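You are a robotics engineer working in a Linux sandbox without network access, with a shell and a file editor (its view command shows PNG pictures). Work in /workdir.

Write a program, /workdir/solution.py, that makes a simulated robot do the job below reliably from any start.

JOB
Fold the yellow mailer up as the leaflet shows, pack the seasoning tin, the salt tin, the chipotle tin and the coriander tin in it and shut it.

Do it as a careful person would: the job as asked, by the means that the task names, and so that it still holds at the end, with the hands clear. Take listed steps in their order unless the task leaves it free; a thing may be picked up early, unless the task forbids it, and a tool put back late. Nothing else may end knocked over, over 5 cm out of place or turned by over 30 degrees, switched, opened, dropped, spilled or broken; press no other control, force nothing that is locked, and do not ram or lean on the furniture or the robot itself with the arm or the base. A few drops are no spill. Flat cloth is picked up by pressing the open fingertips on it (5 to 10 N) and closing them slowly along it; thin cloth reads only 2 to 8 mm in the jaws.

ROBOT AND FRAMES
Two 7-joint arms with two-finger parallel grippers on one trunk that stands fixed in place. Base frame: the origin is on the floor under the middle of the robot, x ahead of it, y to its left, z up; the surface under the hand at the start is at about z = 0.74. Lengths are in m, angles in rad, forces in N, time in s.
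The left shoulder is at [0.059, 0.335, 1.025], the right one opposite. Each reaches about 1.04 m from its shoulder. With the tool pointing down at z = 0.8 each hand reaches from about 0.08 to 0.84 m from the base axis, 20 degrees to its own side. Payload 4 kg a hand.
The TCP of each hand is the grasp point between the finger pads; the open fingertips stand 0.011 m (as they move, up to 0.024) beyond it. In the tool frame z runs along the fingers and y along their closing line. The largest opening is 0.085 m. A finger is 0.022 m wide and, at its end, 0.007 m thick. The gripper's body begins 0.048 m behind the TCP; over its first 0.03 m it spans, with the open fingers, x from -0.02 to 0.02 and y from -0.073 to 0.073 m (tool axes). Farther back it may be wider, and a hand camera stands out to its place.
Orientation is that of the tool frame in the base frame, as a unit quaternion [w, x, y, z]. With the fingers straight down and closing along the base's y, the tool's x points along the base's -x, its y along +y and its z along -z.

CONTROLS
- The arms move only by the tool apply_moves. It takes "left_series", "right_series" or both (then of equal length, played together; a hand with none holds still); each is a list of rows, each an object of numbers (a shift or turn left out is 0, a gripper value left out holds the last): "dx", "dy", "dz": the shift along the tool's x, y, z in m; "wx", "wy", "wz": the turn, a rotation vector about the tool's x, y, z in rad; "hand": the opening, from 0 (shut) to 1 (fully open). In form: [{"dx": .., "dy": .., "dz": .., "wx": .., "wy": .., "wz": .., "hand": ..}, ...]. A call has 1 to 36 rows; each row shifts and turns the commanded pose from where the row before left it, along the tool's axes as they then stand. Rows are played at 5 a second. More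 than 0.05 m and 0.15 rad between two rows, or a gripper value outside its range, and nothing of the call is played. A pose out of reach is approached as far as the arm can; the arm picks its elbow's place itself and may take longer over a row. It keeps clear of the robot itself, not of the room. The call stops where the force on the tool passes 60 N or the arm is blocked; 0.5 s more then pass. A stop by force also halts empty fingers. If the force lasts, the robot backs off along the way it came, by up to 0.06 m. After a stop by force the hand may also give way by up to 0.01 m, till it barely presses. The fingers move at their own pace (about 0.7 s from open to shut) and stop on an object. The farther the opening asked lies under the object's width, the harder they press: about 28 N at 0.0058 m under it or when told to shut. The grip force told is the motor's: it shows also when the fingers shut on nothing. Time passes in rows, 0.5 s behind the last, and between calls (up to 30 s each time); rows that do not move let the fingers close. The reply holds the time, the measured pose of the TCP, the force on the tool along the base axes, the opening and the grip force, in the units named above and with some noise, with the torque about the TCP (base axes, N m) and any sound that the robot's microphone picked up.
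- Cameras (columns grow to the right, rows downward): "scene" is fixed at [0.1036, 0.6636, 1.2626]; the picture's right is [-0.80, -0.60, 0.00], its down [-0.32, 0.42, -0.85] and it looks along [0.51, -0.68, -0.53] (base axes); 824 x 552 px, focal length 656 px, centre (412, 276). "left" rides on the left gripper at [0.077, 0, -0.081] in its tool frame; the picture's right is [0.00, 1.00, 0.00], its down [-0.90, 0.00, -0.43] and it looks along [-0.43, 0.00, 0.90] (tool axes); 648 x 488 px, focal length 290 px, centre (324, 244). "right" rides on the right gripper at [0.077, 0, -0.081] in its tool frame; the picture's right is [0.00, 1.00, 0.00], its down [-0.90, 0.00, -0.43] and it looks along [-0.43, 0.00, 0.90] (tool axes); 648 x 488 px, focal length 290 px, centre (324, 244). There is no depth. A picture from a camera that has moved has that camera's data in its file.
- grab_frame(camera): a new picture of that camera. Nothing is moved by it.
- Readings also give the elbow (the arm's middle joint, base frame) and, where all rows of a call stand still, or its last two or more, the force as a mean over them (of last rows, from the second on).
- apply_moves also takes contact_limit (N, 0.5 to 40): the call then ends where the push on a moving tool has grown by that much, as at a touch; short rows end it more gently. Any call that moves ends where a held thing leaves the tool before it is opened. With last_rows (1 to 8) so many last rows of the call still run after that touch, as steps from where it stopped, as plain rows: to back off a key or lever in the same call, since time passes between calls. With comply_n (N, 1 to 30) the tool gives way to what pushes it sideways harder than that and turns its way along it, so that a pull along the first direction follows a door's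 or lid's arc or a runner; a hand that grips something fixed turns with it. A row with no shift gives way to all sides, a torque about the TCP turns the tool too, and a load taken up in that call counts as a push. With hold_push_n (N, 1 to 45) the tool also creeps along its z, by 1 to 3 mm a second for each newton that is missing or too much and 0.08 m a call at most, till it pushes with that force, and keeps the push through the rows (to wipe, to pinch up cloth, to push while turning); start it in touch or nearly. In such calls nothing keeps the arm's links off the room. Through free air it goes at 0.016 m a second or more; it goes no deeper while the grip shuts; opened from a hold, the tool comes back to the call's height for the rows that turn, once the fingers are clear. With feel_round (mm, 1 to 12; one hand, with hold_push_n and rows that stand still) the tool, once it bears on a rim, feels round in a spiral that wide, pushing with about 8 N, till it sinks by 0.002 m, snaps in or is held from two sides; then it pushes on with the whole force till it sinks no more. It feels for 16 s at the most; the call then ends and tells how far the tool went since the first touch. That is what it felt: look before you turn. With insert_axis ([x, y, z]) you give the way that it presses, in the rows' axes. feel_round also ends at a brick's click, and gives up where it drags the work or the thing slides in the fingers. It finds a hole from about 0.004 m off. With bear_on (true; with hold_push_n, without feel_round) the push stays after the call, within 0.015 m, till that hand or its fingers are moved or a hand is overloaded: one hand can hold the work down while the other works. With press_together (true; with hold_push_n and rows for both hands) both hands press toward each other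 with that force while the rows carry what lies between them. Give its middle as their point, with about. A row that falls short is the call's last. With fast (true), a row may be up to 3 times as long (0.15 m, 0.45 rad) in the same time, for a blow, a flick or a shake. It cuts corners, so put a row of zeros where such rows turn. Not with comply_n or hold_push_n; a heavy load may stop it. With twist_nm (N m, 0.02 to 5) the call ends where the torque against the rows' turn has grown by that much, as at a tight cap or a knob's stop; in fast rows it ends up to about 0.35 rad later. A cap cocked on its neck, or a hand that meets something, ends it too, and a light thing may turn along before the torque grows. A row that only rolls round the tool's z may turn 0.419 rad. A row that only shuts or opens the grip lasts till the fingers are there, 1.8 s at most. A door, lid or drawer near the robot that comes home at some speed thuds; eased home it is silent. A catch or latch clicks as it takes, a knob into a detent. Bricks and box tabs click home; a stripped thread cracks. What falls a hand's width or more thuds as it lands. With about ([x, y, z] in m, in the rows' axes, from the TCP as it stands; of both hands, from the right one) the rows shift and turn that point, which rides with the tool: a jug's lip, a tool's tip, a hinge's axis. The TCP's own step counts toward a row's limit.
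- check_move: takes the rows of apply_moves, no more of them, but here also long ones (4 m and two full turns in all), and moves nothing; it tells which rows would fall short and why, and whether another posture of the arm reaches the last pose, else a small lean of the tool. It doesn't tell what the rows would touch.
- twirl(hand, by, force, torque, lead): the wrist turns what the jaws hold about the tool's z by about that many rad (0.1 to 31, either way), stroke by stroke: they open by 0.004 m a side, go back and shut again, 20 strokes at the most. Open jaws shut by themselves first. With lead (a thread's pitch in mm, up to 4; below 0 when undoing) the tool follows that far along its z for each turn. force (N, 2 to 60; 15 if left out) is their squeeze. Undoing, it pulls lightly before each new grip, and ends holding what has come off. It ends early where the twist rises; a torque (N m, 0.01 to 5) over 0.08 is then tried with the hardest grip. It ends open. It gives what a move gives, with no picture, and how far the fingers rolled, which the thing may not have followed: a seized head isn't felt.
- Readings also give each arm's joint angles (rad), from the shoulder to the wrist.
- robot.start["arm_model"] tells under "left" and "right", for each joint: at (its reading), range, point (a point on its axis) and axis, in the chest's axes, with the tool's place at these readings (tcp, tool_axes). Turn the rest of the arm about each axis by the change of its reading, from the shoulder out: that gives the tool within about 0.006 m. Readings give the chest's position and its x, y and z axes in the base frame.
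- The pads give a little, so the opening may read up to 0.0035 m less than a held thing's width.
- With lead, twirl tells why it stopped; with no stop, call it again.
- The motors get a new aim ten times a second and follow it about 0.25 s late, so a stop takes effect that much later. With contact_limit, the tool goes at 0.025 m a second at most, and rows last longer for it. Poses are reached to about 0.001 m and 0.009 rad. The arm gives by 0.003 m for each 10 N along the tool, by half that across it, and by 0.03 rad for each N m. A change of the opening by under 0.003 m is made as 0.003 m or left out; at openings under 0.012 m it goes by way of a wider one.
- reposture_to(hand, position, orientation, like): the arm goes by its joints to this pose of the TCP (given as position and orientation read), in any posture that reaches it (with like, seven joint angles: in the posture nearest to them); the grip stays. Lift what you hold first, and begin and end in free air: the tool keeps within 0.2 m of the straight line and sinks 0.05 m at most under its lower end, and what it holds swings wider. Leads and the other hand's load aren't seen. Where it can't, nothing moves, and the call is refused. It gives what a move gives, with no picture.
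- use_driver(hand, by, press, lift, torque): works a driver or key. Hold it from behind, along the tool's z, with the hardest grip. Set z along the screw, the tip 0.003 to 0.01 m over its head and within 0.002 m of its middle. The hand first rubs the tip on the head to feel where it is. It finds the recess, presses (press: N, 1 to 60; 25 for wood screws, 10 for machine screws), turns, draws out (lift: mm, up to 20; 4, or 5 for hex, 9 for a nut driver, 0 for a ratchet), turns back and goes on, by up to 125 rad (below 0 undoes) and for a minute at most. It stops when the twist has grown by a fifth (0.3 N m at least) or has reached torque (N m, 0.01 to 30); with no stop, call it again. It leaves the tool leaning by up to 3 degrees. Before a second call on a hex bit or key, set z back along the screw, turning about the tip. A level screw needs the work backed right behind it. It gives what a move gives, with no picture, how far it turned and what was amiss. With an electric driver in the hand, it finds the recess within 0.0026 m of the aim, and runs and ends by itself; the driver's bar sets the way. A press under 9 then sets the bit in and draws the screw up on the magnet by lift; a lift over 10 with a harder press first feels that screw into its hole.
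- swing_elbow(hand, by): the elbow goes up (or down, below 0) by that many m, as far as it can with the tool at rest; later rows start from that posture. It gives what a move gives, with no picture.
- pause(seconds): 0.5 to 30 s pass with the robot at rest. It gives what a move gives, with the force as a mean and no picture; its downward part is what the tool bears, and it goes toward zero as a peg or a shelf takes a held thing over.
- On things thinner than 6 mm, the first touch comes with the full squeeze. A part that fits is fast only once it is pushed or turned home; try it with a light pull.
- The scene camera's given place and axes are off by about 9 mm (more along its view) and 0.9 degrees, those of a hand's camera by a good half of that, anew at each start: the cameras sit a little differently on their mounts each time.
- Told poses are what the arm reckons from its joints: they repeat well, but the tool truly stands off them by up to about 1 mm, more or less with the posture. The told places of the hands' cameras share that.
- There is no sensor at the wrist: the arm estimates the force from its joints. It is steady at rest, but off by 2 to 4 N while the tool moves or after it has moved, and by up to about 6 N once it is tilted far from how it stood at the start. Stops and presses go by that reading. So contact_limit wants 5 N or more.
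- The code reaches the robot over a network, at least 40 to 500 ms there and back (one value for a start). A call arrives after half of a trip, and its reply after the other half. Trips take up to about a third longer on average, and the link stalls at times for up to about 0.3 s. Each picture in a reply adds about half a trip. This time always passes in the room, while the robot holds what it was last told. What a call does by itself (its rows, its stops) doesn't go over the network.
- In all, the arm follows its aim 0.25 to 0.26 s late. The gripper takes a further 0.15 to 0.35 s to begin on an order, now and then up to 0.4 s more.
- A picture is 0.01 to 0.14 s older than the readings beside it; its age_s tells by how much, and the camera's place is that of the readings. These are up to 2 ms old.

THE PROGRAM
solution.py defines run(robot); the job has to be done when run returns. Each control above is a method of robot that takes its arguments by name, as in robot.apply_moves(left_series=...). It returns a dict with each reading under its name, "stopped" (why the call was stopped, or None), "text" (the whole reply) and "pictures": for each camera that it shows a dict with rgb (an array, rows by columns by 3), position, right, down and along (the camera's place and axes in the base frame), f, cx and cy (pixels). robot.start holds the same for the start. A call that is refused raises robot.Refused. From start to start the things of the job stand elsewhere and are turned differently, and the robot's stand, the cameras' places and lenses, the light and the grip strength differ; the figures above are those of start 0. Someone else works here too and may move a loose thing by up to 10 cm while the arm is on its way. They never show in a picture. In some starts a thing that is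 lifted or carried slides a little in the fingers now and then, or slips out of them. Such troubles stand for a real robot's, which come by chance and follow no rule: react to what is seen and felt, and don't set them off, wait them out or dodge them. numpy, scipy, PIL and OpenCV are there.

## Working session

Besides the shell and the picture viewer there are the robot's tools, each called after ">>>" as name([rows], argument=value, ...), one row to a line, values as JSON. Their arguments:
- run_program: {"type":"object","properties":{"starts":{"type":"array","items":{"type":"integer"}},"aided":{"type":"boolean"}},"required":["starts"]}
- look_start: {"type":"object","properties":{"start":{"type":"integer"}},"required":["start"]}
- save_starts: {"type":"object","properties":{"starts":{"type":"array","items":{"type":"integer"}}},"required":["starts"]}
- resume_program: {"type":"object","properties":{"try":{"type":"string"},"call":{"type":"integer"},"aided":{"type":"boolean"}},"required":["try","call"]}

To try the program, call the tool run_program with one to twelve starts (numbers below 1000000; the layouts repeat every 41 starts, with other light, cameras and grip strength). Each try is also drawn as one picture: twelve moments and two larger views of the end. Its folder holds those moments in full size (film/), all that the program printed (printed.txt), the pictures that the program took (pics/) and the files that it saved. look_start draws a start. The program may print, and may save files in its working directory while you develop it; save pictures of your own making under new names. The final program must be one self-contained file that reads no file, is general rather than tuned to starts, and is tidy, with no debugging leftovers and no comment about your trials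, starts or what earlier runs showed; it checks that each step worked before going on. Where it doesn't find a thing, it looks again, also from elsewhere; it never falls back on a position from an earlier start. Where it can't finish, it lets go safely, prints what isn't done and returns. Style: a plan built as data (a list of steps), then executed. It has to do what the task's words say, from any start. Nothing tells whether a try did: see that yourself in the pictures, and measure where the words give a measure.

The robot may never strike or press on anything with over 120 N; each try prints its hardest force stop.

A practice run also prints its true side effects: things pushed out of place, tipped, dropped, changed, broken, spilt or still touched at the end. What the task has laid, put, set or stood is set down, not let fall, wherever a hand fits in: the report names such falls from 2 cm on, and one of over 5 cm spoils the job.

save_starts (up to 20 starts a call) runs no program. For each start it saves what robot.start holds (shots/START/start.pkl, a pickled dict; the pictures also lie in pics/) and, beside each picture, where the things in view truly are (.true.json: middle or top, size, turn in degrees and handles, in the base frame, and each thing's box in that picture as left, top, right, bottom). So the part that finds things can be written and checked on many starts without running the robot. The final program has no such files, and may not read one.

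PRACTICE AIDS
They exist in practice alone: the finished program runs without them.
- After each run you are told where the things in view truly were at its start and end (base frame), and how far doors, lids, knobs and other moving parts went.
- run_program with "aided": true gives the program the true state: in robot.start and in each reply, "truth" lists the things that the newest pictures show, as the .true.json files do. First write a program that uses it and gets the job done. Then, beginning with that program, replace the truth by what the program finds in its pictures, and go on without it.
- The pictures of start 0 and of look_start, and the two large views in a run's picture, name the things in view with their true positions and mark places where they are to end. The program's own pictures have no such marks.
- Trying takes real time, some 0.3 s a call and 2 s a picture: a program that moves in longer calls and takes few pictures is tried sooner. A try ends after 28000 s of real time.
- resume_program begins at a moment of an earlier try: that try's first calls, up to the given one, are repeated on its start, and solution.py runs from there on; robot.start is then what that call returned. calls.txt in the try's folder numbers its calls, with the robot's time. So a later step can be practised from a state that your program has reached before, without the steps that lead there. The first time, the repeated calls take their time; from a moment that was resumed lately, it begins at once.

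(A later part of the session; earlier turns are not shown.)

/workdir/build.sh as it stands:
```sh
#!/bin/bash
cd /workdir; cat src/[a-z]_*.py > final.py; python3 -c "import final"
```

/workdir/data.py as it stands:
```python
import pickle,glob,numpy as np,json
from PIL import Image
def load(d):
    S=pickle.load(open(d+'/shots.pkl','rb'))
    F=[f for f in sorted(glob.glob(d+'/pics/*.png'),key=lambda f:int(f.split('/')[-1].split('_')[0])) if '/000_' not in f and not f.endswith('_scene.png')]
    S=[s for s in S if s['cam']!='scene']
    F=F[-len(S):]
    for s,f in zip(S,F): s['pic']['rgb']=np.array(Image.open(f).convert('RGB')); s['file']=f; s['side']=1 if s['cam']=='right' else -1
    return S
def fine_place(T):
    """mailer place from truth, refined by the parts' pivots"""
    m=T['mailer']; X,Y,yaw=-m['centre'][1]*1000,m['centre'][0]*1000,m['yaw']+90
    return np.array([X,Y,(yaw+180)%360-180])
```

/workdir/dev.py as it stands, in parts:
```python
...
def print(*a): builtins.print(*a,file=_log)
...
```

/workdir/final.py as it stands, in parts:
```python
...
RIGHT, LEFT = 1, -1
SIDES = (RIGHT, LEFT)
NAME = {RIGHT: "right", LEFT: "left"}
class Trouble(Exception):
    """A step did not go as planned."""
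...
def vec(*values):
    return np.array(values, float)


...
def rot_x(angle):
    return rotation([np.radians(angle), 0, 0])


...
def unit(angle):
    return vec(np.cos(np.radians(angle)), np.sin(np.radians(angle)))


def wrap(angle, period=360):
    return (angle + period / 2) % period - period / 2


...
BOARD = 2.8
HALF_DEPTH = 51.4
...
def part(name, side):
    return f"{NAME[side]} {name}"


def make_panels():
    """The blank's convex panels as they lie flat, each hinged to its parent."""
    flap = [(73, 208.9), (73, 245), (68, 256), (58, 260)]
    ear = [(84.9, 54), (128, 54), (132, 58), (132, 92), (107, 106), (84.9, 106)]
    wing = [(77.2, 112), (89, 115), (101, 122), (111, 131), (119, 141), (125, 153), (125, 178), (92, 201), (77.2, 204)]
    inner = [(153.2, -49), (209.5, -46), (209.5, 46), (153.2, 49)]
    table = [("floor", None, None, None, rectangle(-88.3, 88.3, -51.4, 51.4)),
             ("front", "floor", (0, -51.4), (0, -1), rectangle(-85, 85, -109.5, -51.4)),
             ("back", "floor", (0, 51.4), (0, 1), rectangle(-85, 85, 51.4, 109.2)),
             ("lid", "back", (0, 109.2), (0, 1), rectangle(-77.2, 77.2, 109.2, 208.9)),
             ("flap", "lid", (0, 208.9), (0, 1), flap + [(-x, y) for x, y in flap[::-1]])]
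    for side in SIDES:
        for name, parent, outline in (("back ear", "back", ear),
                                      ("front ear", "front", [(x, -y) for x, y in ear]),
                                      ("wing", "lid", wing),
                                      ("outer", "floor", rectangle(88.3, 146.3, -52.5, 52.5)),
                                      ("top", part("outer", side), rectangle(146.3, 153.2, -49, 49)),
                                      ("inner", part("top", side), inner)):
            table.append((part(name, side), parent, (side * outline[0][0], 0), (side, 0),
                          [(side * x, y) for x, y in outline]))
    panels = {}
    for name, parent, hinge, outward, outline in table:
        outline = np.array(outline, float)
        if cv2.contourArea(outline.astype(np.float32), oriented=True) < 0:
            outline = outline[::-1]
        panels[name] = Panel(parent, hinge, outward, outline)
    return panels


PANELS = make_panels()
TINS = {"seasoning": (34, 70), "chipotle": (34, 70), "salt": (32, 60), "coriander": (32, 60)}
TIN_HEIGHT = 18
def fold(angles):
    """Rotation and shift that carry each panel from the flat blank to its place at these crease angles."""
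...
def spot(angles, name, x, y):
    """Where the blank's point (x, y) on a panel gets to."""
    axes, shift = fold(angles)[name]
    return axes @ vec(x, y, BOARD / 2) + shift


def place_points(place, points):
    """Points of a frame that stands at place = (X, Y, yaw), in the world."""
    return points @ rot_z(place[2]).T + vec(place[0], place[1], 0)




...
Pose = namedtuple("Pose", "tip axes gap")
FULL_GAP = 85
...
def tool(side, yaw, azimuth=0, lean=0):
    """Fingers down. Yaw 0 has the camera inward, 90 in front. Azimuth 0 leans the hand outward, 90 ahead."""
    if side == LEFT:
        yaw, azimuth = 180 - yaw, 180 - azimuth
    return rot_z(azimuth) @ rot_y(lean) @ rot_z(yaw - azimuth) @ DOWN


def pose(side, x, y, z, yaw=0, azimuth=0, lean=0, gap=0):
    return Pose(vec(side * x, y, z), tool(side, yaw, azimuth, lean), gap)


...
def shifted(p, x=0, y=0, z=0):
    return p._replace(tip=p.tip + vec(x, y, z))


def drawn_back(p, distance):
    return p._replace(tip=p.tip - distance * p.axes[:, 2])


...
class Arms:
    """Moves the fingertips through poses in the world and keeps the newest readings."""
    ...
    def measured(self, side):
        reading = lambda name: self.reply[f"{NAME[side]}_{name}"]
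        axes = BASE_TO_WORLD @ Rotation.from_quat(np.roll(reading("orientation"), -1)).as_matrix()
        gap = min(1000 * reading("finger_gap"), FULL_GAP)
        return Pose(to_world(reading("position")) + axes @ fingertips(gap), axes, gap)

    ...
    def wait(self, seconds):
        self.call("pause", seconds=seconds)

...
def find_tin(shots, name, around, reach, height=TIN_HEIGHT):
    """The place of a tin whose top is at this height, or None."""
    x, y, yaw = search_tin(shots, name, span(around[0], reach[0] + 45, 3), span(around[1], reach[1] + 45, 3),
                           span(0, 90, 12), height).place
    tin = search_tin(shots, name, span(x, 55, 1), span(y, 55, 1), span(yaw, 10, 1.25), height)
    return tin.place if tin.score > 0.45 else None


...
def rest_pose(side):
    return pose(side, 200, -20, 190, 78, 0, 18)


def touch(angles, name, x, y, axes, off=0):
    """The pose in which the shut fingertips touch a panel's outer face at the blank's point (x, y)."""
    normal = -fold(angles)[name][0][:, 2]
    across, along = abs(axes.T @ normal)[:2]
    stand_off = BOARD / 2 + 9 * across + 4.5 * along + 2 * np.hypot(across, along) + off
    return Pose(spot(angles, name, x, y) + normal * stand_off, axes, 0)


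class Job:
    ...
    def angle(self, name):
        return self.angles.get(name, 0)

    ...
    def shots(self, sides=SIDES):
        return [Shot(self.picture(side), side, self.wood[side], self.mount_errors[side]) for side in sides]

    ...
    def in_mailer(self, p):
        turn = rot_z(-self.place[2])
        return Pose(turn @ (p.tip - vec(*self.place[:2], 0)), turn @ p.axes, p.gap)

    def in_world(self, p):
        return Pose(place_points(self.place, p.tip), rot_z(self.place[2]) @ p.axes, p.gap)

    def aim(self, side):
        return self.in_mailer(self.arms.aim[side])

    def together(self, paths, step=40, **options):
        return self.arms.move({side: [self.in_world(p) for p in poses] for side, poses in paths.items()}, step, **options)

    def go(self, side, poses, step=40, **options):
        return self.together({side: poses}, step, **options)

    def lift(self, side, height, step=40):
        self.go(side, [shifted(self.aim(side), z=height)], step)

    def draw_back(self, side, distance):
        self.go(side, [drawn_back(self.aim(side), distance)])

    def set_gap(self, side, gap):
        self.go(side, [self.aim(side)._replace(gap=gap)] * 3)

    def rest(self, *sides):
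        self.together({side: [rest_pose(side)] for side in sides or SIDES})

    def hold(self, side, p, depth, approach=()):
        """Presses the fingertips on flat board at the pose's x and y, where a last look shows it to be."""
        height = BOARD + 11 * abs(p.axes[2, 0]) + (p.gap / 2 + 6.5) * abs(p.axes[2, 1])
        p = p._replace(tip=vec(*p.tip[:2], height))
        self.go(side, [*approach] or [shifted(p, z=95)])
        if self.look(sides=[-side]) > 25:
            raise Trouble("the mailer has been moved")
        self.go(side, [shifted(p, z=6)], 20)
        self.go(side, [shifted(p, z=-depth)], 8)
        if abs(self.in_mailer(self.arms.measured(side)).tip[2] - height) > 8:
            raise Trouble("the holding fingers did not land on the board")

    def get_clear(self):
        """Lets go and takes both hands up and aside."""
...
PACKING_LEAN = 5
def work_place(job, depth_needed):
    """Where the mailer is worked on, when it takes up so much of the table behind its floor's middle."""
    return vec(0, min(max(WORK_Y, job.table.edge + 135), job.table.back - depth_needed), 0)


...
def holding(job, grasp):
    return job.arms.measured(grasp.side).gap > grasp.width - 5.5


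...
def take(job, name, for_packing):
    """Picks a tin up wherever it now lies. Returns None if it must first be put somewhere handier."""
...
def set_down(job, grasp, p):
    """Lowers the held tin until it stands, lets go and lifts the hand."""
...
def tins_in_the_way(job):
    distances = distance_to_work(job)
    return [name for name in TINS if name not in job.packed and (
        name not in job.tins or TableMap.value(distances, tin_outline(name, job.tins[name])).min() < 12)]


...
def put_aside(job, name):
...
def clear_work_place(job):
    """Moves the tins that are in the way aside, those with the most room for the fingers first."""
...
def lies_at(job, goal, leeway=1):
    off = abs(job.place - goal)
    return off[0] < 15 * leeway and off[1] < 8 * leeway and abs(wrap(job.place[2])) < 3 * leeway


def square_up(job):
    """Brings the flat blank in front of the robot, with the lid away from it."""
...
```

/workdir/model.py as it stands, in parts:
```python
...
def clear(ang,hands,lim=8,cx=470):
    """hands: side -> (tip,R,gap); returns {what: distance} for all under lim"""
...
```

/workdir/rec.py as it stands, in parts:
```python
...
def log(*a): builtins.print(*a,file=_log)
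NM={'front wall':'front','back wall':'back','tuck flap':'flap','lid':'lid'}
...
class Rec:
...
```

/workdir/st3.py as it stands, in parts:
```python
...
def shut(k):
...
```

```bash
cd /workdir && cat > src/f_fold.py <<'E'


# ---------------------------------------------------------------- folding

CREASE_TIME = 7


def lift_edge(job, side, hinge, outward, axes, radius, squeeze, top, brace=0):
    """Presses the side of the shut fingers against a flat panel's edge and takes it up by friction."""
    def at(angle, distance, height=-2):
        run, rise = distance * unit(angle)
        return Pose(vec(*hinge, height + rise) + (run + 6.5) * vec(*outward, 0), axes, 0)

    job.go(side, [at(0, radius + 7, 100)])
    job.look(sides=[side])
    job.go(side, [at(0, radius + 7, 40), at(0, radius + 7, 8)], 25)
    job.go(side, [at(0, radius + 7)], 10)
    job.go(side, [at(0, radius - 4)], 3)
    felt = job.in_mailer(job.arms.measured(side)).tip - at(0, radius).tip
    pressed = radius + felt[:2] @ outward - squeeze
    job.together({side: [at(0, pressed)], -side: [shifted(job.aim(-side), *(brace * vec(*outward)))]}, 3)
    job.go(side, [at(angle, pressed) for angle in top * np.linspace(0, 1, 11)[1:] ** 1.4], 7)
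    job.arms.wait(3)
    job.go(side, [at(top, radius + 20), at(0.55 * top, radius + 35)], 15)


def sweep(job, side, at, start, end, step=8):
    job.go(side, [at(angle) for angle in np.linspace(start, end, 2 + int(abs(end - start) / 12))], step)


def overfold(job, side, at, start, top, end, seconds=CREASE_TIME):
    """Pushes a panel well past its place and keeps it there, so that it springs back to about a right angle."""
    sweep(job, side, at, start, top)
    if seconds:
        job.arms.wait(seconds)
    sweep(job, side, at, top, end, 12)


def rod(angle):
    """The left fingers under the lid's wing, with the back wall at this angle."""
    return touch({"back": angle}, "left wing", -98, 190, tool(LEFT, 88, 8, 52), off=8)


def raise_back_wall(job):
    """Creases the back hinge by lifting the front of the blank, then gets under the lid and lifts that."""
    if job.angle("back") < 13:
        job.hold(LEFT, pose(LEFT, -15, 82, 0, 0, 0, 35), 15)
        lift_edge(job, RIGHT, (25, HALF_DEPTH), (0, -1), tool(RIGHT, 0, 90, 5), 161, 3, 50)
        job.go(RIGHT, [pose(RIGHT, 60, -150, 150, 0, 0, 20), pose(RIGHT, 60, -30, 150, 80, 10, 28),
                       pose(RIGHT, 60, -30, 60, 95, 10, 28)])
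        job.together({RIGHT: [pose(RIGHT, 60, -30, 12, 95, 10, 28)], LEFT: [pose(LEFT, 60, 70, 110, 0, 0, 35)]}, 8)
        job.go(RIGHT, [pose(RIGHT, 60, -30, -10, 95, 10, 28)], 8)
        job.rest(LEFT)
        job.angles["back"] = 20
    else:
        job.hold(RIGHT, pose(RIGHT, 60, -30, 0, 95, 10, 28), 15)
    job.look({"back": (0, 70)}, [LEFT])
    if job.angle("back") < 13:
        raise Trouble("the front of the blank did not come up")
    entry = pose(LEFT, 150, 185, 14, 88, 8, 52)
    job.go(LEFT, [shifted(entry, z=110), entry])
    job.go(LEFT, [pose(LEFT, 92, 188, 14, 88, 8, 52)], 10)
    overfold(job, LEFT, rod, 20, 102, 35, 3)
    job.draw_back(LEFT, 80)
    job.lift(RIGHT, 60)
    job.rest()
    job.angles["back"] = 52
    job.look({"back": (0, 100)})


def set_back_wall(job):
    """Leans the lid far forward over the floor while the other hand holds the flat side wall down."""
    def pushing(angle):
        x, y, off, azimuth, lean = (np.interp(angle, (98, 101, 104, 108, 114, 122, 130, 139), column) for column in (
            (98, 85, 75, 62, 55, 45, 35, 30), (190, 170, 140, 112, 97, 97, 97, 97), (8, 4, 1, 0, 0, 0, 0, 0),
            (8, 25, 25, 25, 25, 25, 25, 25), (52, 52, 52, 52, 52, 52, 42, 42)))
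        return touch({"back": angle}, "back", -x, y, tool(LEFT, 88, azimuth, lean), off)

    job.hold(RIGHT, pose(RIGHT, 162, 0, 0, -180, 0, 16, 66), 18)
    start = job.angle("back") - 14
    job.go(LEFT, [shifted(drawn_back(rod(start), 90), z=40), drawn_back(rod(start), 60), rod(start)])
    sweep(job, LEFT, rod, start, 98, 12)
    job.go(LEFT, [pushing(angle) for angle in (101, 104, 108, 114, 122, 130, 139, 149, 158)], 8)
    job.arms.wait(CREASE_TIME)
    sweep(job, LEFT, lambda angle: touch({"back": angle}, "back", -30, 97, tool(LEFT, 88, 25, 42)), 158, 80, 12)
    free = job.aim(LEFT)
    job.together({LEFT: [shifted(free, -60, 15, 60), shifted(free, -170, 15, 90)],
                  RIGHT: [shifted(job.aim(RIGHT), z=height) for height in (40, 100)]})
    job.rest()
    job.angles["back"] = 87
    job.look({"back": (30, 120)})


def set_front_wall(job):
    def pushing(angle, lean=30, radius=45):
        return touch({"front": angle}, "front", -64, -HALF_DEPTH - radius, tool(RIGHT, -90, -70, lean))

    holder = pose(LEFT, 90, 19, 0, 88, -10, 38)
    job.hold(LEFT, holder, 24, [shifted(holder, -80, -14, 100), shifted(holder, -20, -4, 40), shifted(holder, z=25)])
    job.go(RIGHT, [pose(RIGHT, 140, -125, 150, -90), pose(RIGHT, 60, -135, 110, -180, 90, 5)])
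    if job.angle("front") < 18:
        lift_edge(job, RIGHT, (-76, -HALF_DEPTH), (0, -1), tool(RIGHT, -180, 90, 5), 58, 7, 58, brace=3)
        job.angles["front"] = 28
        job.look({"front": (0, 70)}, [RIGHT])
        if job.angle("front") < 15:
            raise Trouble("the front wall did not come up")
    job.go(RIGHT, [pushing(25, 0, 85), pushing(10, 30, 75)], 20)
    overfold(job, RIGHT, pushing, 11, 158, 70)
    job.together({RIGHT: [drawn_back(job.aim(RIGHT), 60), pose(RIGHT, 150, -120, 130, -90, 0, 10)],
                  LEFT: [shifted(job.aim(LEFT), z=30), drawn_back(shifted(job.aim(LEFT), z=30), 130)]})
    job.rest()
    job.angles["front"] = 88
    job.angles.update({part(ear, side): -40 for ear in ("front ear", "back ear") for side in SIDES if part(ear, side) not in job.angles})
    job.look({"front": (0, 120)})


def hold_floor(job, side, x=12, lean=20):
    p = pose(side, x, -8, 0, 85, -10, lean)
    job.hold(side, p, 20, [shifted(p, side * 130, -7, 120), shifted(p, z=100)])


def release_floor(job, side):
    job.lift(side, 125)
    job.go(side, [pose(side, 150, -15, 130, 82, 0, 20), rest_pose(side)])


def fold_ears(job, side, top=137):
    """Swings the two ears of one side in, each pushed low at its far end."""
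    walls = {wall: min(91, job.angle(wall)) for wall in ("front", "back")}
    back, front = part("back ear", side), part("front ear", side)
    reach = lambda angle: side * np.interp(angle, (60, 140), (121, 124))

    def behind(angle):
        swing = np.interp(angle, (0, 60, 135), (10, 0, -25))
        return touch({**walls, back: angle}, back, reach(angle), 70, tool(side, 87 + min(swing, 0), swing, 55))

    def before(angle):
        axes = tool(side, 85, np.interp(angle, (0, 90), (-85, 0)), np.interp(angle, (0, 90), (15, 22)))
        return touch({**walls, front: angle}, front, reach(angle), -66, axes)

    hold_floor(job, -side)
    if job.angle(back) < 62:
        job.go(side, [pose(side, 185, 0, 110, 85, 0, 40), pose(side, 185, 60, 45, 87, 10, 55),
                      pose(side, 160, 100, 30, 87, 10, 55), pose(side, 120, 98, 20, 87, 10, 55)])
        overfold(job, side, behind, 0, top, 60)
        job.draw_back(side, 70)
    if job.angle(front) < 62:
        job.go(side, [pose(side, 160, -40, 100, 85, 0, 30), shifted(before(-55), z=70), before(-55)])
        overfold(job, side, before, -55, top, 60)
        job.draw_back(side, 70)
    job.rest(side)
    release_floor(job, -side)
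    job.angles.update({back: 80, front: 80, **{wall: angle - 4 for wall, angle in walls.items()}})
    job.look({"front": (50, 110), "back": (50, 110), back: (-60, 120), front: (-60, 120)})


def right_walls(job, side, top=96):
    """Folding the ears has pushed the front and back walls out; this sets them upright again."""
    behind = lambda angle: touch({"back": angle}, "back", side * 65, 100, tool(side, 87, 20, 55))
    before = lambda angle: touch({"front": angle}, "front", side * 45, -100, tool(side, 85, -60, 12))
    round_back = [pose(side, 195, 0, 110, 85, 0, 35), pose(side, 195, 60, 70, 87, 10, 55), pose(side, 160, 110, 65, 87, 20, 55)]
    hold_floor(job, -side, 25, 14)
    job.go(side, round_back + [behind(60)])
    overfold(job, side, behind, 60, top, 65, 3)
    job.go(side, round_back[::-1] + [pose(side, 160, -40, 120, 85, 0, 15), shifted(before(55), z=60), before(55)])
    overfold(job, side, before, 55, top, 60, 3)
    job.lift(side, 70)
    job.rest(side)
    release_floor(job, -side)
    job.angles.update(front=87, back=86)
    job.look({"front": (50, 110), "back": (50, 110)})


def straddle(side, x, z, lean, gap):
    """Open fingers astride a side wall, the outer one's tip at (x, z)."""
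    middle = vec(x, z) - gap / 2 * unit(-lean)
    return Pose(vec(side * middle[0], -10, middle[1]), rot_x(3) @ tool(side, 90, 0, lean), gap)


def hold_for_side(job, side):
    """Holds the mailer with the other hand: by the finished side wall, or else by the floor."""
    if part("outer", -side) not in job.locked:
        return hold_floor(job, -side, 25, 14)
    job.go(-side, [straddle(-side, 98, 100, 0, 26)])
    if job.look(sides=[side]) > 25:
        raise Trouble("the mailer has been moved")
    job.go(-side, [straddle(-side, 98, 100, 0, 26), straddle(-side, 98, 24, 0, 26)], 15)
    job.go(-side, [straddle(-side, 86.5, 24, 0, 3)])
    job.go(-side, [straddle(-side, 86.5, 18, 0, 3)], 3)


def roll_side(job, side):
    """Raises an outer side wall, tips its inner wall over the ears and pinches it down until the tab is in."""
    outer, top, inner = (part(name, side) for name in ("outer", "top", "inner"))

    def pushing(outer_angle, top_angle, inner_angle, x):
        angles = {outer: outer_angle, top: top_angle, inner: inner_angle}
        return touch(angles, inner, side * x, -12, tool(side, 87, -8, 32))

    hold_for_side(job, side)
    if job.angle(outer) < 35:
        if job.angle(outer) + job.angle(top) + job.angle(inner) < 12:
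            lift_edge(job, side, (side * 150, -8), (side, 0), tool(side, 85, 180, 5), 59.5, 5.5, 41)
            job.angles.update({outer: 0, top: 5, inner: 15})
            job.look({inner: (-10, 60)}, [side])
            if job.angle(top) + job.angle(inner) < 10:
                raise Trouble("the side wall did not come up")
        job.go(side, [shifted(pushing(0, 0, 25, 240), z=30), pushing(0, 0, 25, 240), pushing(0, 0, 7, 225)], 20)
        job.go(side, [pushing(0, 0, 9, 205), *(pushing(angle, 5, 20, 200) for angle in (0, 10, 20, 35, 50)),
                      pushing(65, 6, 24, 192), pushing(80, 6, 24, 180), pushing(92, 6, 24, 172)], 12)
        job.go(side, [pushing(97, *knee) for knee in ((20, 25, 173), (40, 28, 177), (60, 35, 183), (75, 50, 190))], 6)
        job.arms.wait(5)
        job.draw_back(side, 70)
    entry = straddle(side, 130, 30, 30, FULL_GAP)
    job.go(side, [drawn_back(entry, 85)._replace(gap=job.aim(side).gap)])
    job.set_gap(side, FULL_GAP)
    job.go(side, [entry], 15)
    job.go(side, [straddle(side, x, z, lean, FULL_GAP) for x, z, lean in ((115, 35, 35), (102, 40, 42), (90, 42, 48))], 10)
    for z, lean, gap in ((42, 45, 68), (42, 30, 56), (36, 18, 46), (26, 11, 35), (16, 4, 31), (9, 0, 29), (10, 0, 22), (13, 0, 12)):
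        job.go(side, [straddle(side, 90, z, lean, gap)] * 2, 8, ramp=True)
    job.go(side, [straddle(side, 87, 14, 0, 3)] * 2)
    job.arms.wait(3)
    pinched = job.arms.measured(side).gap < 11.5
    if pinched:
        job.go(side, [straddle(side, 86.5, -3, 0, 3)], 3)
        job.arms.wait(2)
    job.go(side, [straddle(side, 98, 14, 0, 28)] * 3, 8)
    job.lift(side, 100, 20)
    job.rest(side)
    if part("outer", -side) in job.locked:
        job.set_gap(-side, 26)
    release_floor(job, -side)
    ears = [part("front ear", side), part("back ear", side)]
    job.angles.update({outer: 90, top: 83, inner: 97, **dict.fromkeys(ears, 90)})
    job.look({outer: (0, 95), inner: (10, 110)})
    if pinched and job.angle(outer) > 83 and job.angle(outer) + job.angle(top) + job.angle(inner) > 258:
        job.locked.update([outer, top, inner, *ears])
        job.angles.update({outer: 90, top: 83, inner: 97, **dict.fromkeys(ears, 90)})


# ---------------------------------------------------------------- packing

SLOTS = {"seasoning": (-25, 0), "chipotle": (25, 0), "salt": (-25, 1), "coriander": (25, 1)}
SLOT_Y = 3


def pack(job, name):
    grasp = take(job, name, True)
    if grasp is None:
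        put_aside(job, name)
        grasp = take(job, name, True)
        if grasp is None:
            raise Trouble(f"the {name} tin can't be taken by its sides")
    side, (x, layer) = grasp.side, SLOTS[name]
    floor = BOARD + layer * TIN_HEIGHT
    axes = rot_x(PACKING_LEAN) @ tool(side, 90)
    slot = Pose(vec(x, SLOT_Y - PACKING_LEAN / 6, floor + grasp.pose.tip[2]), axes, grasp.pose.gap)
    beside = Pose(vec(side * 200, 0, 40), rot_x(PACKING_LEAN) @ tool(side, 80), slot.gap)
    del job.tins[name]
    job.go(side, [beside], 30)
    job.look(sides=[-side])
    if holding(job, grasp):
        job.go(side, [shifted(beside, z=50), slot._replace(tip=vec(*slot.tip[:2], 90))], 25)
        set_down(job, grasp, job.in_world(slot))
        above = job.shots([side])
        job.go(side, [shifted(job.aim(side), side * 130, -10, 30)])
        seen = find_tin(above, name, place_points(job.place, slot.tip), (30, 20), floor + TIN_HEIGHT)
        if seen is not None:
            job.packed.add(name)
    job.rest(side)


# ---------------------------------------------------------------- the lid

def upright_lid(job):
    return {name: job.angle(name) for name in ("back", "lid")}


def bend_flap(job, top=110):
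    """Bends the tuck flap only so far that its spring, against the front wall, will keep the lid shut."""
    def gripping(gap):
        return Pose(spot(upright_lid(job), "lid", -62, 165), tool(LEFT, 0, 0, 75), gap)

    def pushing(angle):
        axes = tool(RIGHT, 85, -90, np.interp(angle, (0, 90), (-10, 8)))
        return touch({**upright_lid(job), "flap": angle}, "flap", 5, 249, axes)

    job.go(LEFT, [pose(LEFT, 220, 0, 150, 45, 0, 45, 30), drawn_back(gripping(30), 95)])
    if job.look(sides=[RIGHT]) > 25:
        raise Trouble("the mailer has been moved")
    job.go(LEFT, [drawn_back(gripping(30), 95), gripping(30)], 15)
    job.go(LEFT, [gripping(0)])
    start = job.angle("flap") - 25
    job.go(RIGHT, [pose(RIGHT, 170, 0, 240, 80, 0, 10), pushing(start)._replace(tip=vec(40, pushing(start).tip[1], 240)), pushing(start)])
    overfold(job, RIGHT, pushing, start, top, 45, 0)
    job.go(RIGHT, [job.aim(RIGHT)._replace(tip=vec(*job.aim(RIGHT).tip[:2], 240)), pose(RIGHT, 170, 0, 240, 80, 0, 10)])
    job.set_gap(LEFT, 30)
    job.draw_back(LEFT, 110)
    job.rest()
    job.angles["flap"] = 57
    job.look({"flap": (0, 120)})


def bend_wing(job, side, top=163):
    """Bends a wing of the lid in while the other hand presses on the lid's top edge."""
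    wing = part("wing", side)

    def pressing(height):
        return Pose(spot(upright_lid(job), "lid", side * 5, 208.9) + vec(0, 0, height), tool(-side, 85, 0, 15), 0)

    def pushing(angle):
        axes = tool(side, 85, np.interp(angle, (0, 90, 170), (10, 0, -4)), 72)
        return touch({**upright_lid(job), wing: angle}, wing, side * 112, 151, axes)

    job.go(-side, [pose(-side, 150, 20, 215, 82, 0, 20), pressing(50)])
    if job.look(sides=[side]) > 25:
        raise Trouble("the mailer has been moved")
    job.go(-side, [pressing(25), pressing(8)])
    job.go(-side, [pressing(-8)], 4)
    start = job.angle(wing) - 25
    job.go(side, [pose(side, 220, 20, 150, 80, 0, 45), drawn_back(pushing(start), 80), pushing(start)])
    overfold(job, side, pushing, start, top, 55)
    job.together({side: [drawn_back(job.aim(side), 80), pose(side, 220, 20, 150, 80, 0, 45)],
                  -side: [pressing(55), pose(-side, 150, 20, 215, 82, 0, 20)]})
    job.rest()
    job.angles[wing] = 94
    job.look({wing: (0, 130)})


def shut_lid(job):
    """Brings the lid down between two fingers, the front one tucking the flap in behind the front wall."""
    def between(rear, front, z):
        return pose(RIGHT, -25, (rear + front) / 2, z, gap=rear - front)

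    def tucking(lid, flap, gap):
        angles = {"back": job.angle("back"), "lid": lid + 90 - job.angle("back"), "flap": flap}
        _, y, z = spot(angles, "flap", 0, 239) - BOARD / 2 * fold(angles)["flap"][0][:, 2]
        return between(y + gap, y, z - 1.5)

    def backstop(off):
        return touch(upright_lid(job), "back", -28, 81, tool(LEFT, 87, 25, 55), off)

    round_back = [pose(LEFT, 195, 0, 110, 85, 0, 35), pose(LEFT, 195, 70, 70, 87, 10, 55),
                  shifted(backstop(25), -60, 10, 30), backstop(15)]
    job.look()
    job.go(LEFT, round_back)
    job.go(LEFT, [backstop(0.5)], 5)
    leaning = job.angle("back") + job.angle("lid") - 90
    first = tucking(leaning, job.angle("flap"), 56)
    job.go(RIGHT, [pose(RIGHT, 120, 0, 240, 45, 0, 0, 56), shifted(first, z=45), shifted(first, z=15)])
    arc = ((2, 80, 56), (10, 85, 56), (20, 85, 54), (30, 85, 50), (38, 88, 45), (44, 97, 45), (49, 106, 46))
    job.go(RIGHT, [tucking(*stage) for stage in arc if stage[0] >= min(leaning, 44)], 4, ramp=True)
    for stage in ((8, -37, 94), (9, -39, 85), (9, -44, 77), (9, -58, 70), (9, -66, 66), (9, -66, 60), (9, -66, 53)):
        job.go(RIGHT, [between(*stage)] * 2, 4, ramp=True)
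    job.arms.wait(CREASE_TIME + 3)
    job.lift(RIGHT, 15, 4)
    job.lift(RIGHT, 140)
    job.go(LEFT, round_back[::-1])
    job.rest()
    job.angles.update(lid=90, flap=88, **{part("wing", side): 90 for side in SIDES})
    job.arms.wait(5)
    job.look({"lid": (0, 95)})
E
cat > src/g_plan.py <<'E'


# ---------------------------------------------------------------- the plan

Step = namedtuple("Step", "name action done")
TRIES = 3


def at_least(**limits):
    return lambda job: all(job.angle(name) >= limit for name, limit in limits.items())


def make_plan():
    def prepare(job):
        clear_work_place(job)
        square_up(job)

    plan = [Step("find the blank and the tins", survey, lambda job: job.table is not None),
            Step("lay the blank square, clear of the tins", prepare,
                 lambda job: lies_at(job, work_place(job, 280), 1.5) and not tins_in_the_way(job)),
            Step("raise the back wall", raise_back_wall, at_least(back=38)),
            Step("set the back wall upright", set_back_wall, at_least(back=76)),
            Step("slide the mailer to the middle", bring_back, lambda job: lies_at(job, work_place(job, 150), 3)),
            Step("set the front wall upright", set_front_wall, at_least(front=76))]
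    plan += [Step(f"fold the {NAME[side]} ears in", partial(fold_ears, side=side),
                  at_least(**{part("front ear", side): 62, part("back ear", side): 62})) for side in SIDES]
    plan += [Step("right the front and back walls", partial(right_walls, side=RIGHT), at_least(front=83, back=83))]
    plan += [Step(f"roll the {NAME[side]} side wall", partial(roll_side, side=side),
                  lambda job, side=side: part("outer", side) in job.locked) for side in SIDES]
    plan += [Step(f"pack the {name} tin", partial(pack, name=name), lambda job, name=name: name in job.packed)
             for name in SLOTS]
    plan += [Step("bend the tuck flap", bend_flap, at_least(flap=40))]
    plan += [Step(f"bend the {NAME[side]} wing in", partial(bend_wing, side=side), at_least(**{part("wing", side): 86}))
             for side in SIDES]
    plan += [Step("shut the lid", shut_lid, lambda job: job.angle("back") + job.angle("lid") > 174)]
    return plan


def carry_out(job, step):
    for _ in range(TRIES):
        if step.done(job):
            break
        try:
            step.action(job)
        except Trouble as trouble:
            print(f"{step.name}: {trouble}")
            job.get_clear()
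            job.look()
    return step.done(job)


def run(robot):
    job, plan = Job(robot), make_plan()
    for index, step in enumerate(plan):
        if not carry_out(job, step):
            print("Not done:", "; ".join(step.name for step in plan[index:]))
            return
    print("The mailer is folded, packed and shut.")
E
./build.sh
cat > devrun.py <<'E'
"""dev: runs final.py with logging against the truth; state saved after every step for resuming"""
import sys, time, pickle, glob, os, traceback
import final as F, numpy as np
from final import *
from rec import *
np.set_printoptions(precision=1,suppress=True,linewidth=200)
AB=lambda n:''.join(w[0] for w in n.split()).upper() if ' ' in n else n[:2]
def tru(r):
    m=r.T.get('mailer')
    return (vec(-m['centre'][1]*1000,m['centre'][0]*1000,wrap(m['yaw']+90)) if m else None),{NM[n]:t['now'] for n,t in r.T.items() if 'now' in t},(m or {}).get('tilt')
def main(robot,state=None,until=None,plan=None):
    r=Rec(robot); job=Job(r)
    if 'left_position' not in robot.start: raise SystemExit
    if state:
        job.__dict__.update(pickle.load(open(state,'rb'))); r.n=int(state.split('_')[-1][:-4])
        for s in SIDES: job.arms.aim[s]=job.arms.aim[s]._replace(gap=round(job.arms.aim[s].gap))
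    look=Job.look; t0=time.time()
    def lk(self,scans=(),sides=SIDES):
        prior=(self.place.copy(),dict(self.angles),set(self.locked)); n0=len(r.shots); seen={}
        try: return look(self,scans,sides)
        finally:
            for s in r.shots[n0:]:
                s.update(prior=prior,scans=dict(scans),group=n0,wood=self.wood,errors=self.mount_errors,result=(self.place,self.angles)); seen.update({NM[n]:t['now'] for n,t in s['truth'].items() if 'now' in t})
            pickle.dump(r.shots,open('shots.pkl','wb'))
            p,a,tilt=tru(r)
            if p is not None:
                e=self.place-p; e[2]=wrap(e[2])
                log(f'  look#{r.n}',p,('ERR'+str(e)) if (abs(e)>[1.6,1.6,1.1]).any() else '',f'tilt{tilt}' if tilt else '',' '.join(f'{AB(n)}={v:.0f}'+(f'({self.angle(n):.0f})' if abs(v-self.angle(n))>3 else '') for n,v in sorted(seen.items()) if abs(v-self.angle(n))>3 or n in dict(scans) or abs(v-last.get(n,0))>4)); last.update(seen)
            else: log(f'  look#{r.n}',self.place,' '.join(f'{AB(n)}={v:.0f}' for n,v in sorted(self.angles.items()) if n in dict(scans) or abs(v-last.get(n,0))>4)); last.update(self.angles)
    last={}; Job.look=lk
    ft=F.find_tin
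    def find(shots,name,around,reach,height=18):
        x=ft(shots,name,around,reach,height); t=r.T.get(name+' tin')
        if t:
            p=vec(-t['centre'][1]*1000,t['centre'][0]*1000,t['yaw']+90)
            if x is None or np.linalg.norm(x[:2]-p[:2])>2.5 or t['tilt'] or height>18: log(f'  tin#{r.n}',name,x,'true',p,t['centre'][2],t['tilt'])
        elif x is None: log(f'  tin#{r.n}',name,None)
        return x
    F.find_tin=find
    call=Arms.call; ext={}
    def cl(self,c,**kw):
        x=call(self,c,**kw)
        if c=='check_move' and 'short' in x['text']: log('   check:',x['text'][:200])
        if c=='apply_moves':
            for s in SIDES:
                q=np.array(x[NAME[s]+'_joint angles']); f=np.linalg.norm(x[NAME[s]+'_force']); ext['F'+NAME[s][0]]=max(ext.get('F'+NAME[s][0],0),round(f))
                for j,l in enumerate([2.8,2.05,2.8,2.4,2.5,1.9,2.9]):
                    if abs(q[j])>l: k=f'{NAME[s][0]}q{j+1}'; ext[k]=max(ext.get(k,0),round(abs(q[j]),2))
                if q[2]>0.3: ext[NAME[s][0]+'q3+']=max(ext.get(NAME[s][0]+'q3+',0),round(q[2],2))
        return x
    Arms.call=cl; F.print=log
    for step in plan or make_plan():
        if until and until in step.name: break
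        ok=carry_out(job,step)
        if ext or not ok: log(f'#{r.n} t={job.arms.reply["time"]:.0f} {time.time()-t0:.0f}s',step.name,'ok' if ok else 'FAILED',' '.join(f'{k}={v}' for k,v in ext.items()),(job.table.edge,job.table.back) if 'find' in step.name and ok else '')
        ext.clear()
        if not ok: break
        pickle.dump({k:v for k,v in job.__dict__.items() if k!='arms'},open(f'state_{r.n}.pkl','wb'))
    return job
E
cat > solution.py <<'E'
import sys; sys.path.insert(0,'/workdir')
from devrun import main
def run(robot): main(robot)
E
```

```text
(no output)
```

>>> run_program(starts=[0,4], aided=true)

```text
start 0: the program ran to its end; ended at 263 s after 129 calls; force stops 0; side effects: none; picture: runs/053_start0/film.png
truly, at the start (base frame, m): yellow mailer middle [0.487, 0.023, 0.741], turned -69.0 degrees; seasoning tin middle [0.431, 0.333, 0.749], turned -157.0 degrees; yellow mailer inside top [0.491, 0.025, 0.743], turned -69.0 degrees; salt tin middle [0.565, 0.308, 0.749], turned 136.0 degrees; chipotle tin middle [0.502, -0.334, 0.749], turned -171.0 degrees; coriander tin middle [0.654, -0.383, 0.749], turned -150.0 degrees; yellow mailer right inner wall middle [0.552, -0.146, 0.741], turned to -0.0 degrees (shut 90.0, open 0.0); yellow mailer right wall top middle [0.54, -0.117, 0.741], turned to -0.0 degrees (shut 90.0, open 0.0); yellow mailer right front ear middle [0.451, -0.105, 0.741], turned to -0.0 degrees (shut 90.0, open 0.0); yellow mailer right outer wall middle [0.529, -0.086, 0.741], turned to -0.0 degrees (shut 90.0, open 0.0); yellow mailer right back ear middle [0.599, -0.049, 0.741], turned to 0.0 degrees (shut 90.0, open 0.0); yellow mailer left back ear middle [0.523, 0.152, 0.741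], turned to 0.0 degrees (shut 90.0, open 0.0); yellow mailer left wall top middle [0.434, 0.163, 0.741], turned to -0.0 degrees (shut 90.0, open 0.0); yellow mailer left outer wall middle [0.445, 0.133, 0.741], turned to -0.0 degrees (shut 90.0, open 0.0); yellow mailer left inner wall middle [0.423, 0.193, 0.741], turned to -0.0 degrees (shut 90.0, open 0.0); yellow mailer left lid wing middle [0.601, 0.172, 0.741], turned to 0.0 degrees (shut 90.0, open 0.0)
truly, at the end (base frame, m): yellow mailer middle [0.461, 0.001, 0.742], turned -86.0 degrees; seasoning tin middle [0.431, 0.333, 0.749], turned -157.0 degrees; yellow mailer inside top [0.465, 0.002, 0.743], turned -86.0 degrees; salt tin middle [0.565, 0.308, 0.749], turned 136.0 degrees; chipotle tin middle [0.502, -0.334, 0.749], turned -171.0 degrees; coriander tin middle [0.654, -0.383, 0.749], turned -150.0 degrees; yellow mailer right inner wall middle [0.475, -0.179, 0.742], turned to -0.0 degrees (shut 90.0, open 0.0); yellow mailer left inner wall middle [0.447, 0.182, 0.742], turned to -0.0 degrees (shut 90.0, open 0.0); yellow mailer right wall top middle [0.472, -0.148, 0.742], turned to 0.0 degrees (shut 90.0, open 0.0); yellow mailer left wall top middle [0.449, 0.151, 0.742], turned to -0.0 degrees (shut 90.0, open 0.0); yellow mailer right outer wall middle [0.47, -0.116, 0.742], turned to 0.1 degrees (shut 90.0, open 0.0); yellow mailer left outer wall middle [0.452, 0.118, 0.742], turned to 0.1 degrees (shut 90.0, open 0.0); yellow mailer right front ear middle [0.39, -0.112, 0.742], turned to -0.0 degrees (shut 90.0, open 0.0); yellow mailer left front ear middle [0.373, 0.102, 0.742], turned to -0.0 degrees (shut 90.0, open 0.0); yellow mailer right back ear middle [0.548, -0.1, 0.742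], turned to 0.1 degrees (shut 90.0, open 0.0); yellow mailer left back ear middle [0.531, 0.114, 0.742], turned to 0.1 degrees (shut 90.0, open 0.0)
truly, parts that move: yellow mailer right inner wall turns from 90 (shut) to 0 (open) degrees: -0 at the start, -0 to -0 on the way, -0 at the end; yellow mailer right wall top turns from 90 (shut) to 0 (open) degrees: -0 at the start, -0 to -0 on the way, 0 at the end; yellow mailer right front ear turns from 90 (shut) to 0 (open) degrees: -0 at the start, -0.1 to -0 on the way, -0 at the end; yellow mailer right outer wall turns from 90 (shut) to 0 (open) degrees: -0 at the start, -0 to 0.2 on the way, 0.1 at the end; yellow mailer right back ear turns from 90 (shut) to 0 (open) degrees: 0 at the start, 0 to 0.1 on the way, 0.1 at the end; yellow mailer left back ear turns from 90 (shut) to 0 (open) degrees: 0 at the start, 0 to 0.1 on the way, 0.1 at the end; yellow mailer left wall top turns from 90 (shut) to 0 (open) degrees: -0 at the start, -0 to -0 on the way, -0 at the end; yellow mailer left outer wall turns from 90 (shut) to 0 (open) degrees: -0 at the start, -0 to 0.2 on the way, 0.1 at the end

start 4: the program crashed; ended at 721 s after 371 calls; force stops 0; side effects: gift right side is still touched; gift right inner is still touched; picture: runs/053_start4/film.png
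truly, at the start (base frame, m): yellow mailer middle [0.323, 0.076, 0.741], turned -101.0 degrees; seasoning tin middle [0.401, 0.327, 0.749], turned 63.0 degrees; yellow mailer inside top [0.326, 0.075, 0.743], turned -101.0 degrees; salt tin middle [0.527, 0.253, 0.749], turned -177.0 degrees; chipotle tin middle [0.326, -0.233, 0.749], turned 168.0 degrees; coriander tin middle [0.52, -0.125, 0.749], turned -82.0 degrees; yellow mailer right lid wing middle [0.462, -0.05, 0.741], turned to 0.0 degrees (shut 90.0, open 0.0); yellow mailer left back ear middle [0.42, 0.167, 0.741], turned to 0.0 degrees (shut 90.0, open 0.0); yellow mailer left lid wing middle [0.498, 0.143, 0.741], turned to 0.0 degrees (shut 90.0, open 0.0); yellow mailer left inner wall middle [0.356, 0.254, 0.741], turned to -0.0 degrees (shut 90.0, open 0.0); yellow mailer tuck flap middle [0.553, 0.033, 0.741], turned to -0.0 degrees (shut 90.0, open 0.0); yellow mailer right back ear middle [0.381, -0.044, 0.741], turned to 0.0 degrees (shut 90.0, open 0.0); yellow mailer left wall top middle [0.35, 0.223, 0.741], turned to -0.0 degrees (shut 90.0, open 0.0); yellow mailer left outer wall middle [0.344, 0.191, 0.741], turned to -0.0 degrees (shut 90.0, open 0.0); yellow mailer lid middle [0.479, 0.047, 0.741], turned to -0.0 degrees (shut 90.0, open 0.0); leaflet middle [0.716, 0.084, 0.873], turned -97.0 degrees
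truly, at the end (base frame, m): yellow mailer middle [0.447, -0.114, 0.933], turned -101.0 degrees; seasoning tin middle [0.401, 0.327, 0.749], turned 63.0 degrees; yellow mailer inside top [0.451, -0.116, 0.934], turned -101.0 degrees; salt tin middle [0.505, 0.326, 0.749], turned -177.0 degrees; chipotle tin middle [0.45, -0.33, 0.749], turned 168.0 degrees; coriander tin middle [0.409, -0.421, 0.749], turned -83.0 degrees; yellow mailer right wall top middle [0.435, -0.212, 0.963], turned to 85.2 degrees (shut 90.0, open 0.0); yellow mailer right inner wall middle [0.434, -0.201, 0.937], turned to 95.3 degrees (shut 90.0, open 0.0); yellow mailer right outer wall middle [0.432, -0.206, 0.934], turned to 89.6 degrees (shut 90.0, open 0.0); yellow mailer right front ear middle [0.404, -0.198, 0.938], turned to 89.4 degrees (shut 90.0, open 0.0); yellow mailer right lid wing middle [0.489, -0.249, 1.0], turned to -1.2 degrees (shut 90.0, open 0.0); yellow mailer front wall middle [0.398, -0.115, 0.966], turned to 88.7 degrees (shut 90.0, open 0.0); yellow mailer back wall middle [0.5, -0.132, 0.955], turned to 88.7 degrees (shut 90.0, open 0.0); yellow mailer lid middle [0.507, -0.157, 1.029], turned to 0.0 degrees (shut 90.0, open 0.0); yellow mailer left inner wall middle [0.481, 0.059, 0.973], turned to -1.6 degrees (shut 90.0, open 0.0); yellow mailer tuck flap middle [0.513, -0.18, 1.1], turned to 0.0 degrees (shut 90.0, open 0.0)
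truly, parts that move: yellow mailer right lid wing turns from 90 (shut) to 0 (open) degrees: 0 at the start, -2.1 to 0.1 on the way, -1.2 at the end; yellow mailer left back ear turns from 90 (shut) to 0 (open) degrees: 0 at the start, -27.8 to 134.4 on the way, 77.8 at the end; yellow mailer left lid wing turns from 90 (shut) to 0 (open) degrees: 0 at the start, 0 to 6.2 on the way, 1.3 at the end; yellow mailer left inner wall turns from 90 (shut) to 0 (open) degrees: -0 at the start, -7 to -0 on the way, -1.6 at the end; yellow mailer tuck flap turns from 90 (shut) to 0 (open) degrees: -0 at the start, -0 to -0 on the way, 0 at the end; yellow mailer right back ear turns from 90 (shut) to 0 (open) degrees: 0 at the start, -27.8 to 139.1 on the way, 89.4 at the end; yellow mailer left wall top turns from 90 (shut) to 0 (open) degrees: -0 at the start, -7.9 to 0.5 on the way, -1.6 at the end; yellow mailer left outer wall turns from 90 (shut) to 0 (open) degrees: -0 at the start, -0 to 3.1 on the way, 0.6 at the end
Traceback (most recent call last):
  File "/workdir/final.py", line 1427, in carry_out
    step.action(job)
    ~~~~~~~~~~~^^^^^
  File "/workdir/final.py", line 1228, in roll_side
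    raise Trouble("the side wall did not come up")
final.Trouble: the side wall did not come up

During handling of the above exception, another exception occurred:

Traceback (most recent call last):
  File "solution.py", line 3, in run
    def run(robot): main(robot)
                    ~~~~^^^^^^^
  File "/workdir/devrun.py", line 54, in main
    ok=carry_out(job,step)
  File "/workdir/final.py", line 1431, in carry_out
    job.look()
    ~~~~~~~~^^
  File "/workdir/devrun.py", line 20, in lk
    try: return look(self,scans,sides)
                ~~~~^^^^^^^^^^^^^^^^^^
  File "/workdir/final.py", line 689, in look
    raise Trouble("the mailer is not seen as it should be")
final.Trouble: the mailer is not seen as it should be
```

```bash
cd /workdir && wc -l src/* final.py; cat runs/053_start0/log.txt | cut -c1-220; echo; cat runs/053_start4/log.txt | cut -c1-220
```

```text
   140 src/a_geo.py
   152 src/b_arms.py
   344 src/c_eyes.py
   113 src/d_job.py
   272 src/e_prepare.py
   362 src/f_fold.py
    58 src/g_plan.py
  1441 final.py
  2882 total
#18 t=27 25s find the blank and the tins ok Fr=2 Fl=4 (np.float64(325.0), np.float64(825.0))
  look#21 [-23. 487.  21.]   
  look#24 [-23. 487.  21.]   
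  look#30 [  8. 467.  21.]   
  look#33 [  8. 467.  21.]   
  look#39 [  2. 463.   6.]   
  look#42 [  2. 463.   6.]   
  look#48 [ -0. 461.   2.]   
#48 t=76 71s lay the blank square, clear of the tins ok Fr=19 Fl=21 
  look#50 [ -0. 461.   2.]   
  look#54 [ -0. 461.   2.]   
  look#66 [ -5. 460.   2.]   ba=-0
raise the back wall: the front of the blank did not come up
  look#75 [ -0. 461.   3.]   
  look#77 [ -0. 461.   3.]   
  look#81 [ -0. 461.   3.]   
  look#93 [ -5. 460.   3.]   ba=-0
raise the back wall: the front of the blank did not come up
  look#102 [ -2. 461.   4.]   
  look#104 [ -2. 461.   4.]   
  look#108 [ -2. 461.   4.]   
  look#120 [ -6. 460.   4.]   ba=-0
raise the back wall: the front of the blank did not come up
  look#129 [ -1. 461.   4.]   
#129 t=262 244s raise the back wall FAILED Fr=34 Fl=29 

#18 t=21 23s find the blank and the tins ok Fr=2 Fl=2 (np.float64(180.0), np.float64(600.0))
   *** #29 stopped in row 6 (right hand): the force on the tool changed by as much as was asked; the commanded pose now lies on the row's line, as far along as the tool got
  tin#38 salt [-256.   527.   -87.5] true [-253.  527.  -87.] 0.749 0
   *** #44 stopped in row 6 (left hand): the force on the tool changed by as much as was asked; the commanded pose now lies on the row's line, as far along as the tool got
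   *** #59 stopped in row 6 (right hand): the force on the tool changed by as much as was asked; the commanded pose now lies on the row's line, as far along as the tool got
  look#66 [-76. 323. -11.]   
  look#69 [-76. 323. -11.]   
  look#75 [-15. 314. -11.]   
  look#78 [-15. 314. -11.]   
  look#84 [ -5. 314.  -4.]   
  look#87 [ -5. 314.  -4.]   
  look#93 [ -2. 318.  -2.]   
#93 t=126 120s lay the blank square, clear of the tins ok Fr=29 Fl=25 
  look#95 [ -2. 318.  -2.]   
  look#99 [ -2. 318.  -2.]   
  look#111 [ -7. 317.  -2.]   ba=0
raise the back wall: the front of the blank did not come up
  look#120 [ -3. 317.  -1.]   
  look#122 [ -3. 317.  -1.]   
  look#126 [ -2. 317.  -1.]   
  look#138 [-10. 315.  -2.]   ba=16
  look#148 [-10. 315.  -2.]   
#148 t=250 264s raise the back wall ok Fr=41 Fl=34 rq4=2.43 rq7=3.04 
  look#151 [-10. 315.  -2.]   ba=46
   *** #159 stopped in row 4 (right hand): the held thing left the tool; the commanded pose is now the measured one
  look#164 [-10. 315.  -2.]   LBE=-12(0) RBE=-12(0)
#164 t=297 315s set the back wall upright ok Fr=44 Fl=19 rq4=2.45 
  look#167 [-10. 315.  -2.]   LBE=-12(0) RBE=-12(0)
  look#173 [ -0. 435.   0.]   LBE=-12(0) RBE=-12(0)
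#174 t=310 333s slide the mailer to the middle ok Fr=26 Fl=23 rq4=2.43 lq4=2.43 
  look#176 [ -0. 435.   0.]   ba=80 LBE=-12(0)
  look#182 [ -0. 436.   0.]   LBE=-12(0)
  look#190 [  1. 438.   1.]   fr=23 LBE=-12(0)
   *** #191 the right forearm leant on something, up to 13 N
   *** #192 the right forearm leant on something, up to 12 N
  look#198 [ -0. 436.   1.]   LFE=-17(-38) RBE=-12(-34) RFE=-17
#198 t=372 404s set the front wall upright ok Fr=26 Fl=53 rq3+=0.72 rq7=3.05 
  look#200 [ -0. 436.   1.] ERR[-1.8  0.1  0.3]  fr=89
  look#217 [ -0. 436.   1.]   RBE=82 RFE=82
#217 t=424 472s fold the right ears in ok Fr=4 rq7=3.05 Fl=39 rq5=2.66 rq3+=0.32 
  look#219 [ -0. 436.   1.]   
  look#236 [ -0. 436.   1.]   LBE=78 LFE=80
#236 t=476 539s fold the left ears in ok Fr=42 Fl=3 lq5=2.67 rq5=2.66 rq3+=0.35 
  look#238 [ -0. 436.   1.]   
  look#254 [  1. 436.   1.]   
#254 t=513 582s right the front and back walls ok Fr=5 rq5=2.76 rq3+=0.62 Fl=38 lq5=2.68 
  look#256 [  1. 436.   1.]   ba=86 fr=89 LBE=78(84)
  look#260 [  1. 437.   1.]   LBE=78(84)
  look#268 [  1. 437.   1.]   LBE=78(84) RI=9(19) RT=-0(-11)
roll the right side wall: the side wall did not come up
  look#277 [ -1. 437.   1.]   RI=9(19) RT=-0(-12)
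  look#279 [ -1. 437.   1.] ERR[-1.7 -0.   0.3]  LBE=78(83)
  look#283 [ -1. 437.   1.]   LBE=78(83) RI=9(12)
  look#291 [ -1. 437.   1.]   LBE=78(83) RI=12(21) RT=-0(-9)
   *** #304 stopped in row 3 (right hand): the held thing left the tool; the commanded pose is now the measured one
   *** #313 heard: click
  look#320 [ -1. 439.   2.]   RBE=89 RFE=89 RI=96(76) RO=90 RT=83
  look#322 [ -1. 439.   2.] ERR[-1.8  0.4 -0.3]  LFE=80(83) RI=96(76)
  look#347 [ -2. 439.   2.]   RI=94(103) RO=90
#347 t=683 770s roll the right side wall ok Fr=31 rq5=3.02 rq3+=0.79 Fl=38 lq5=2.81 lq3+=0.37 
  look#349 [ -2. 439.   2.]   RI=94(97)
  look#354 [ -1. 439.   2.] ERR[-0.3  1.7 -0.4]  
  look#362 [ -1. 440.   2.]   LI=-0(6) LT=0(-7)
roll the left side wall: the side wall did not come up
  look#371 [114. 447. -11.] ERR[-115.4   -7.4   12.3] tilt18 LI=-2(6)
```

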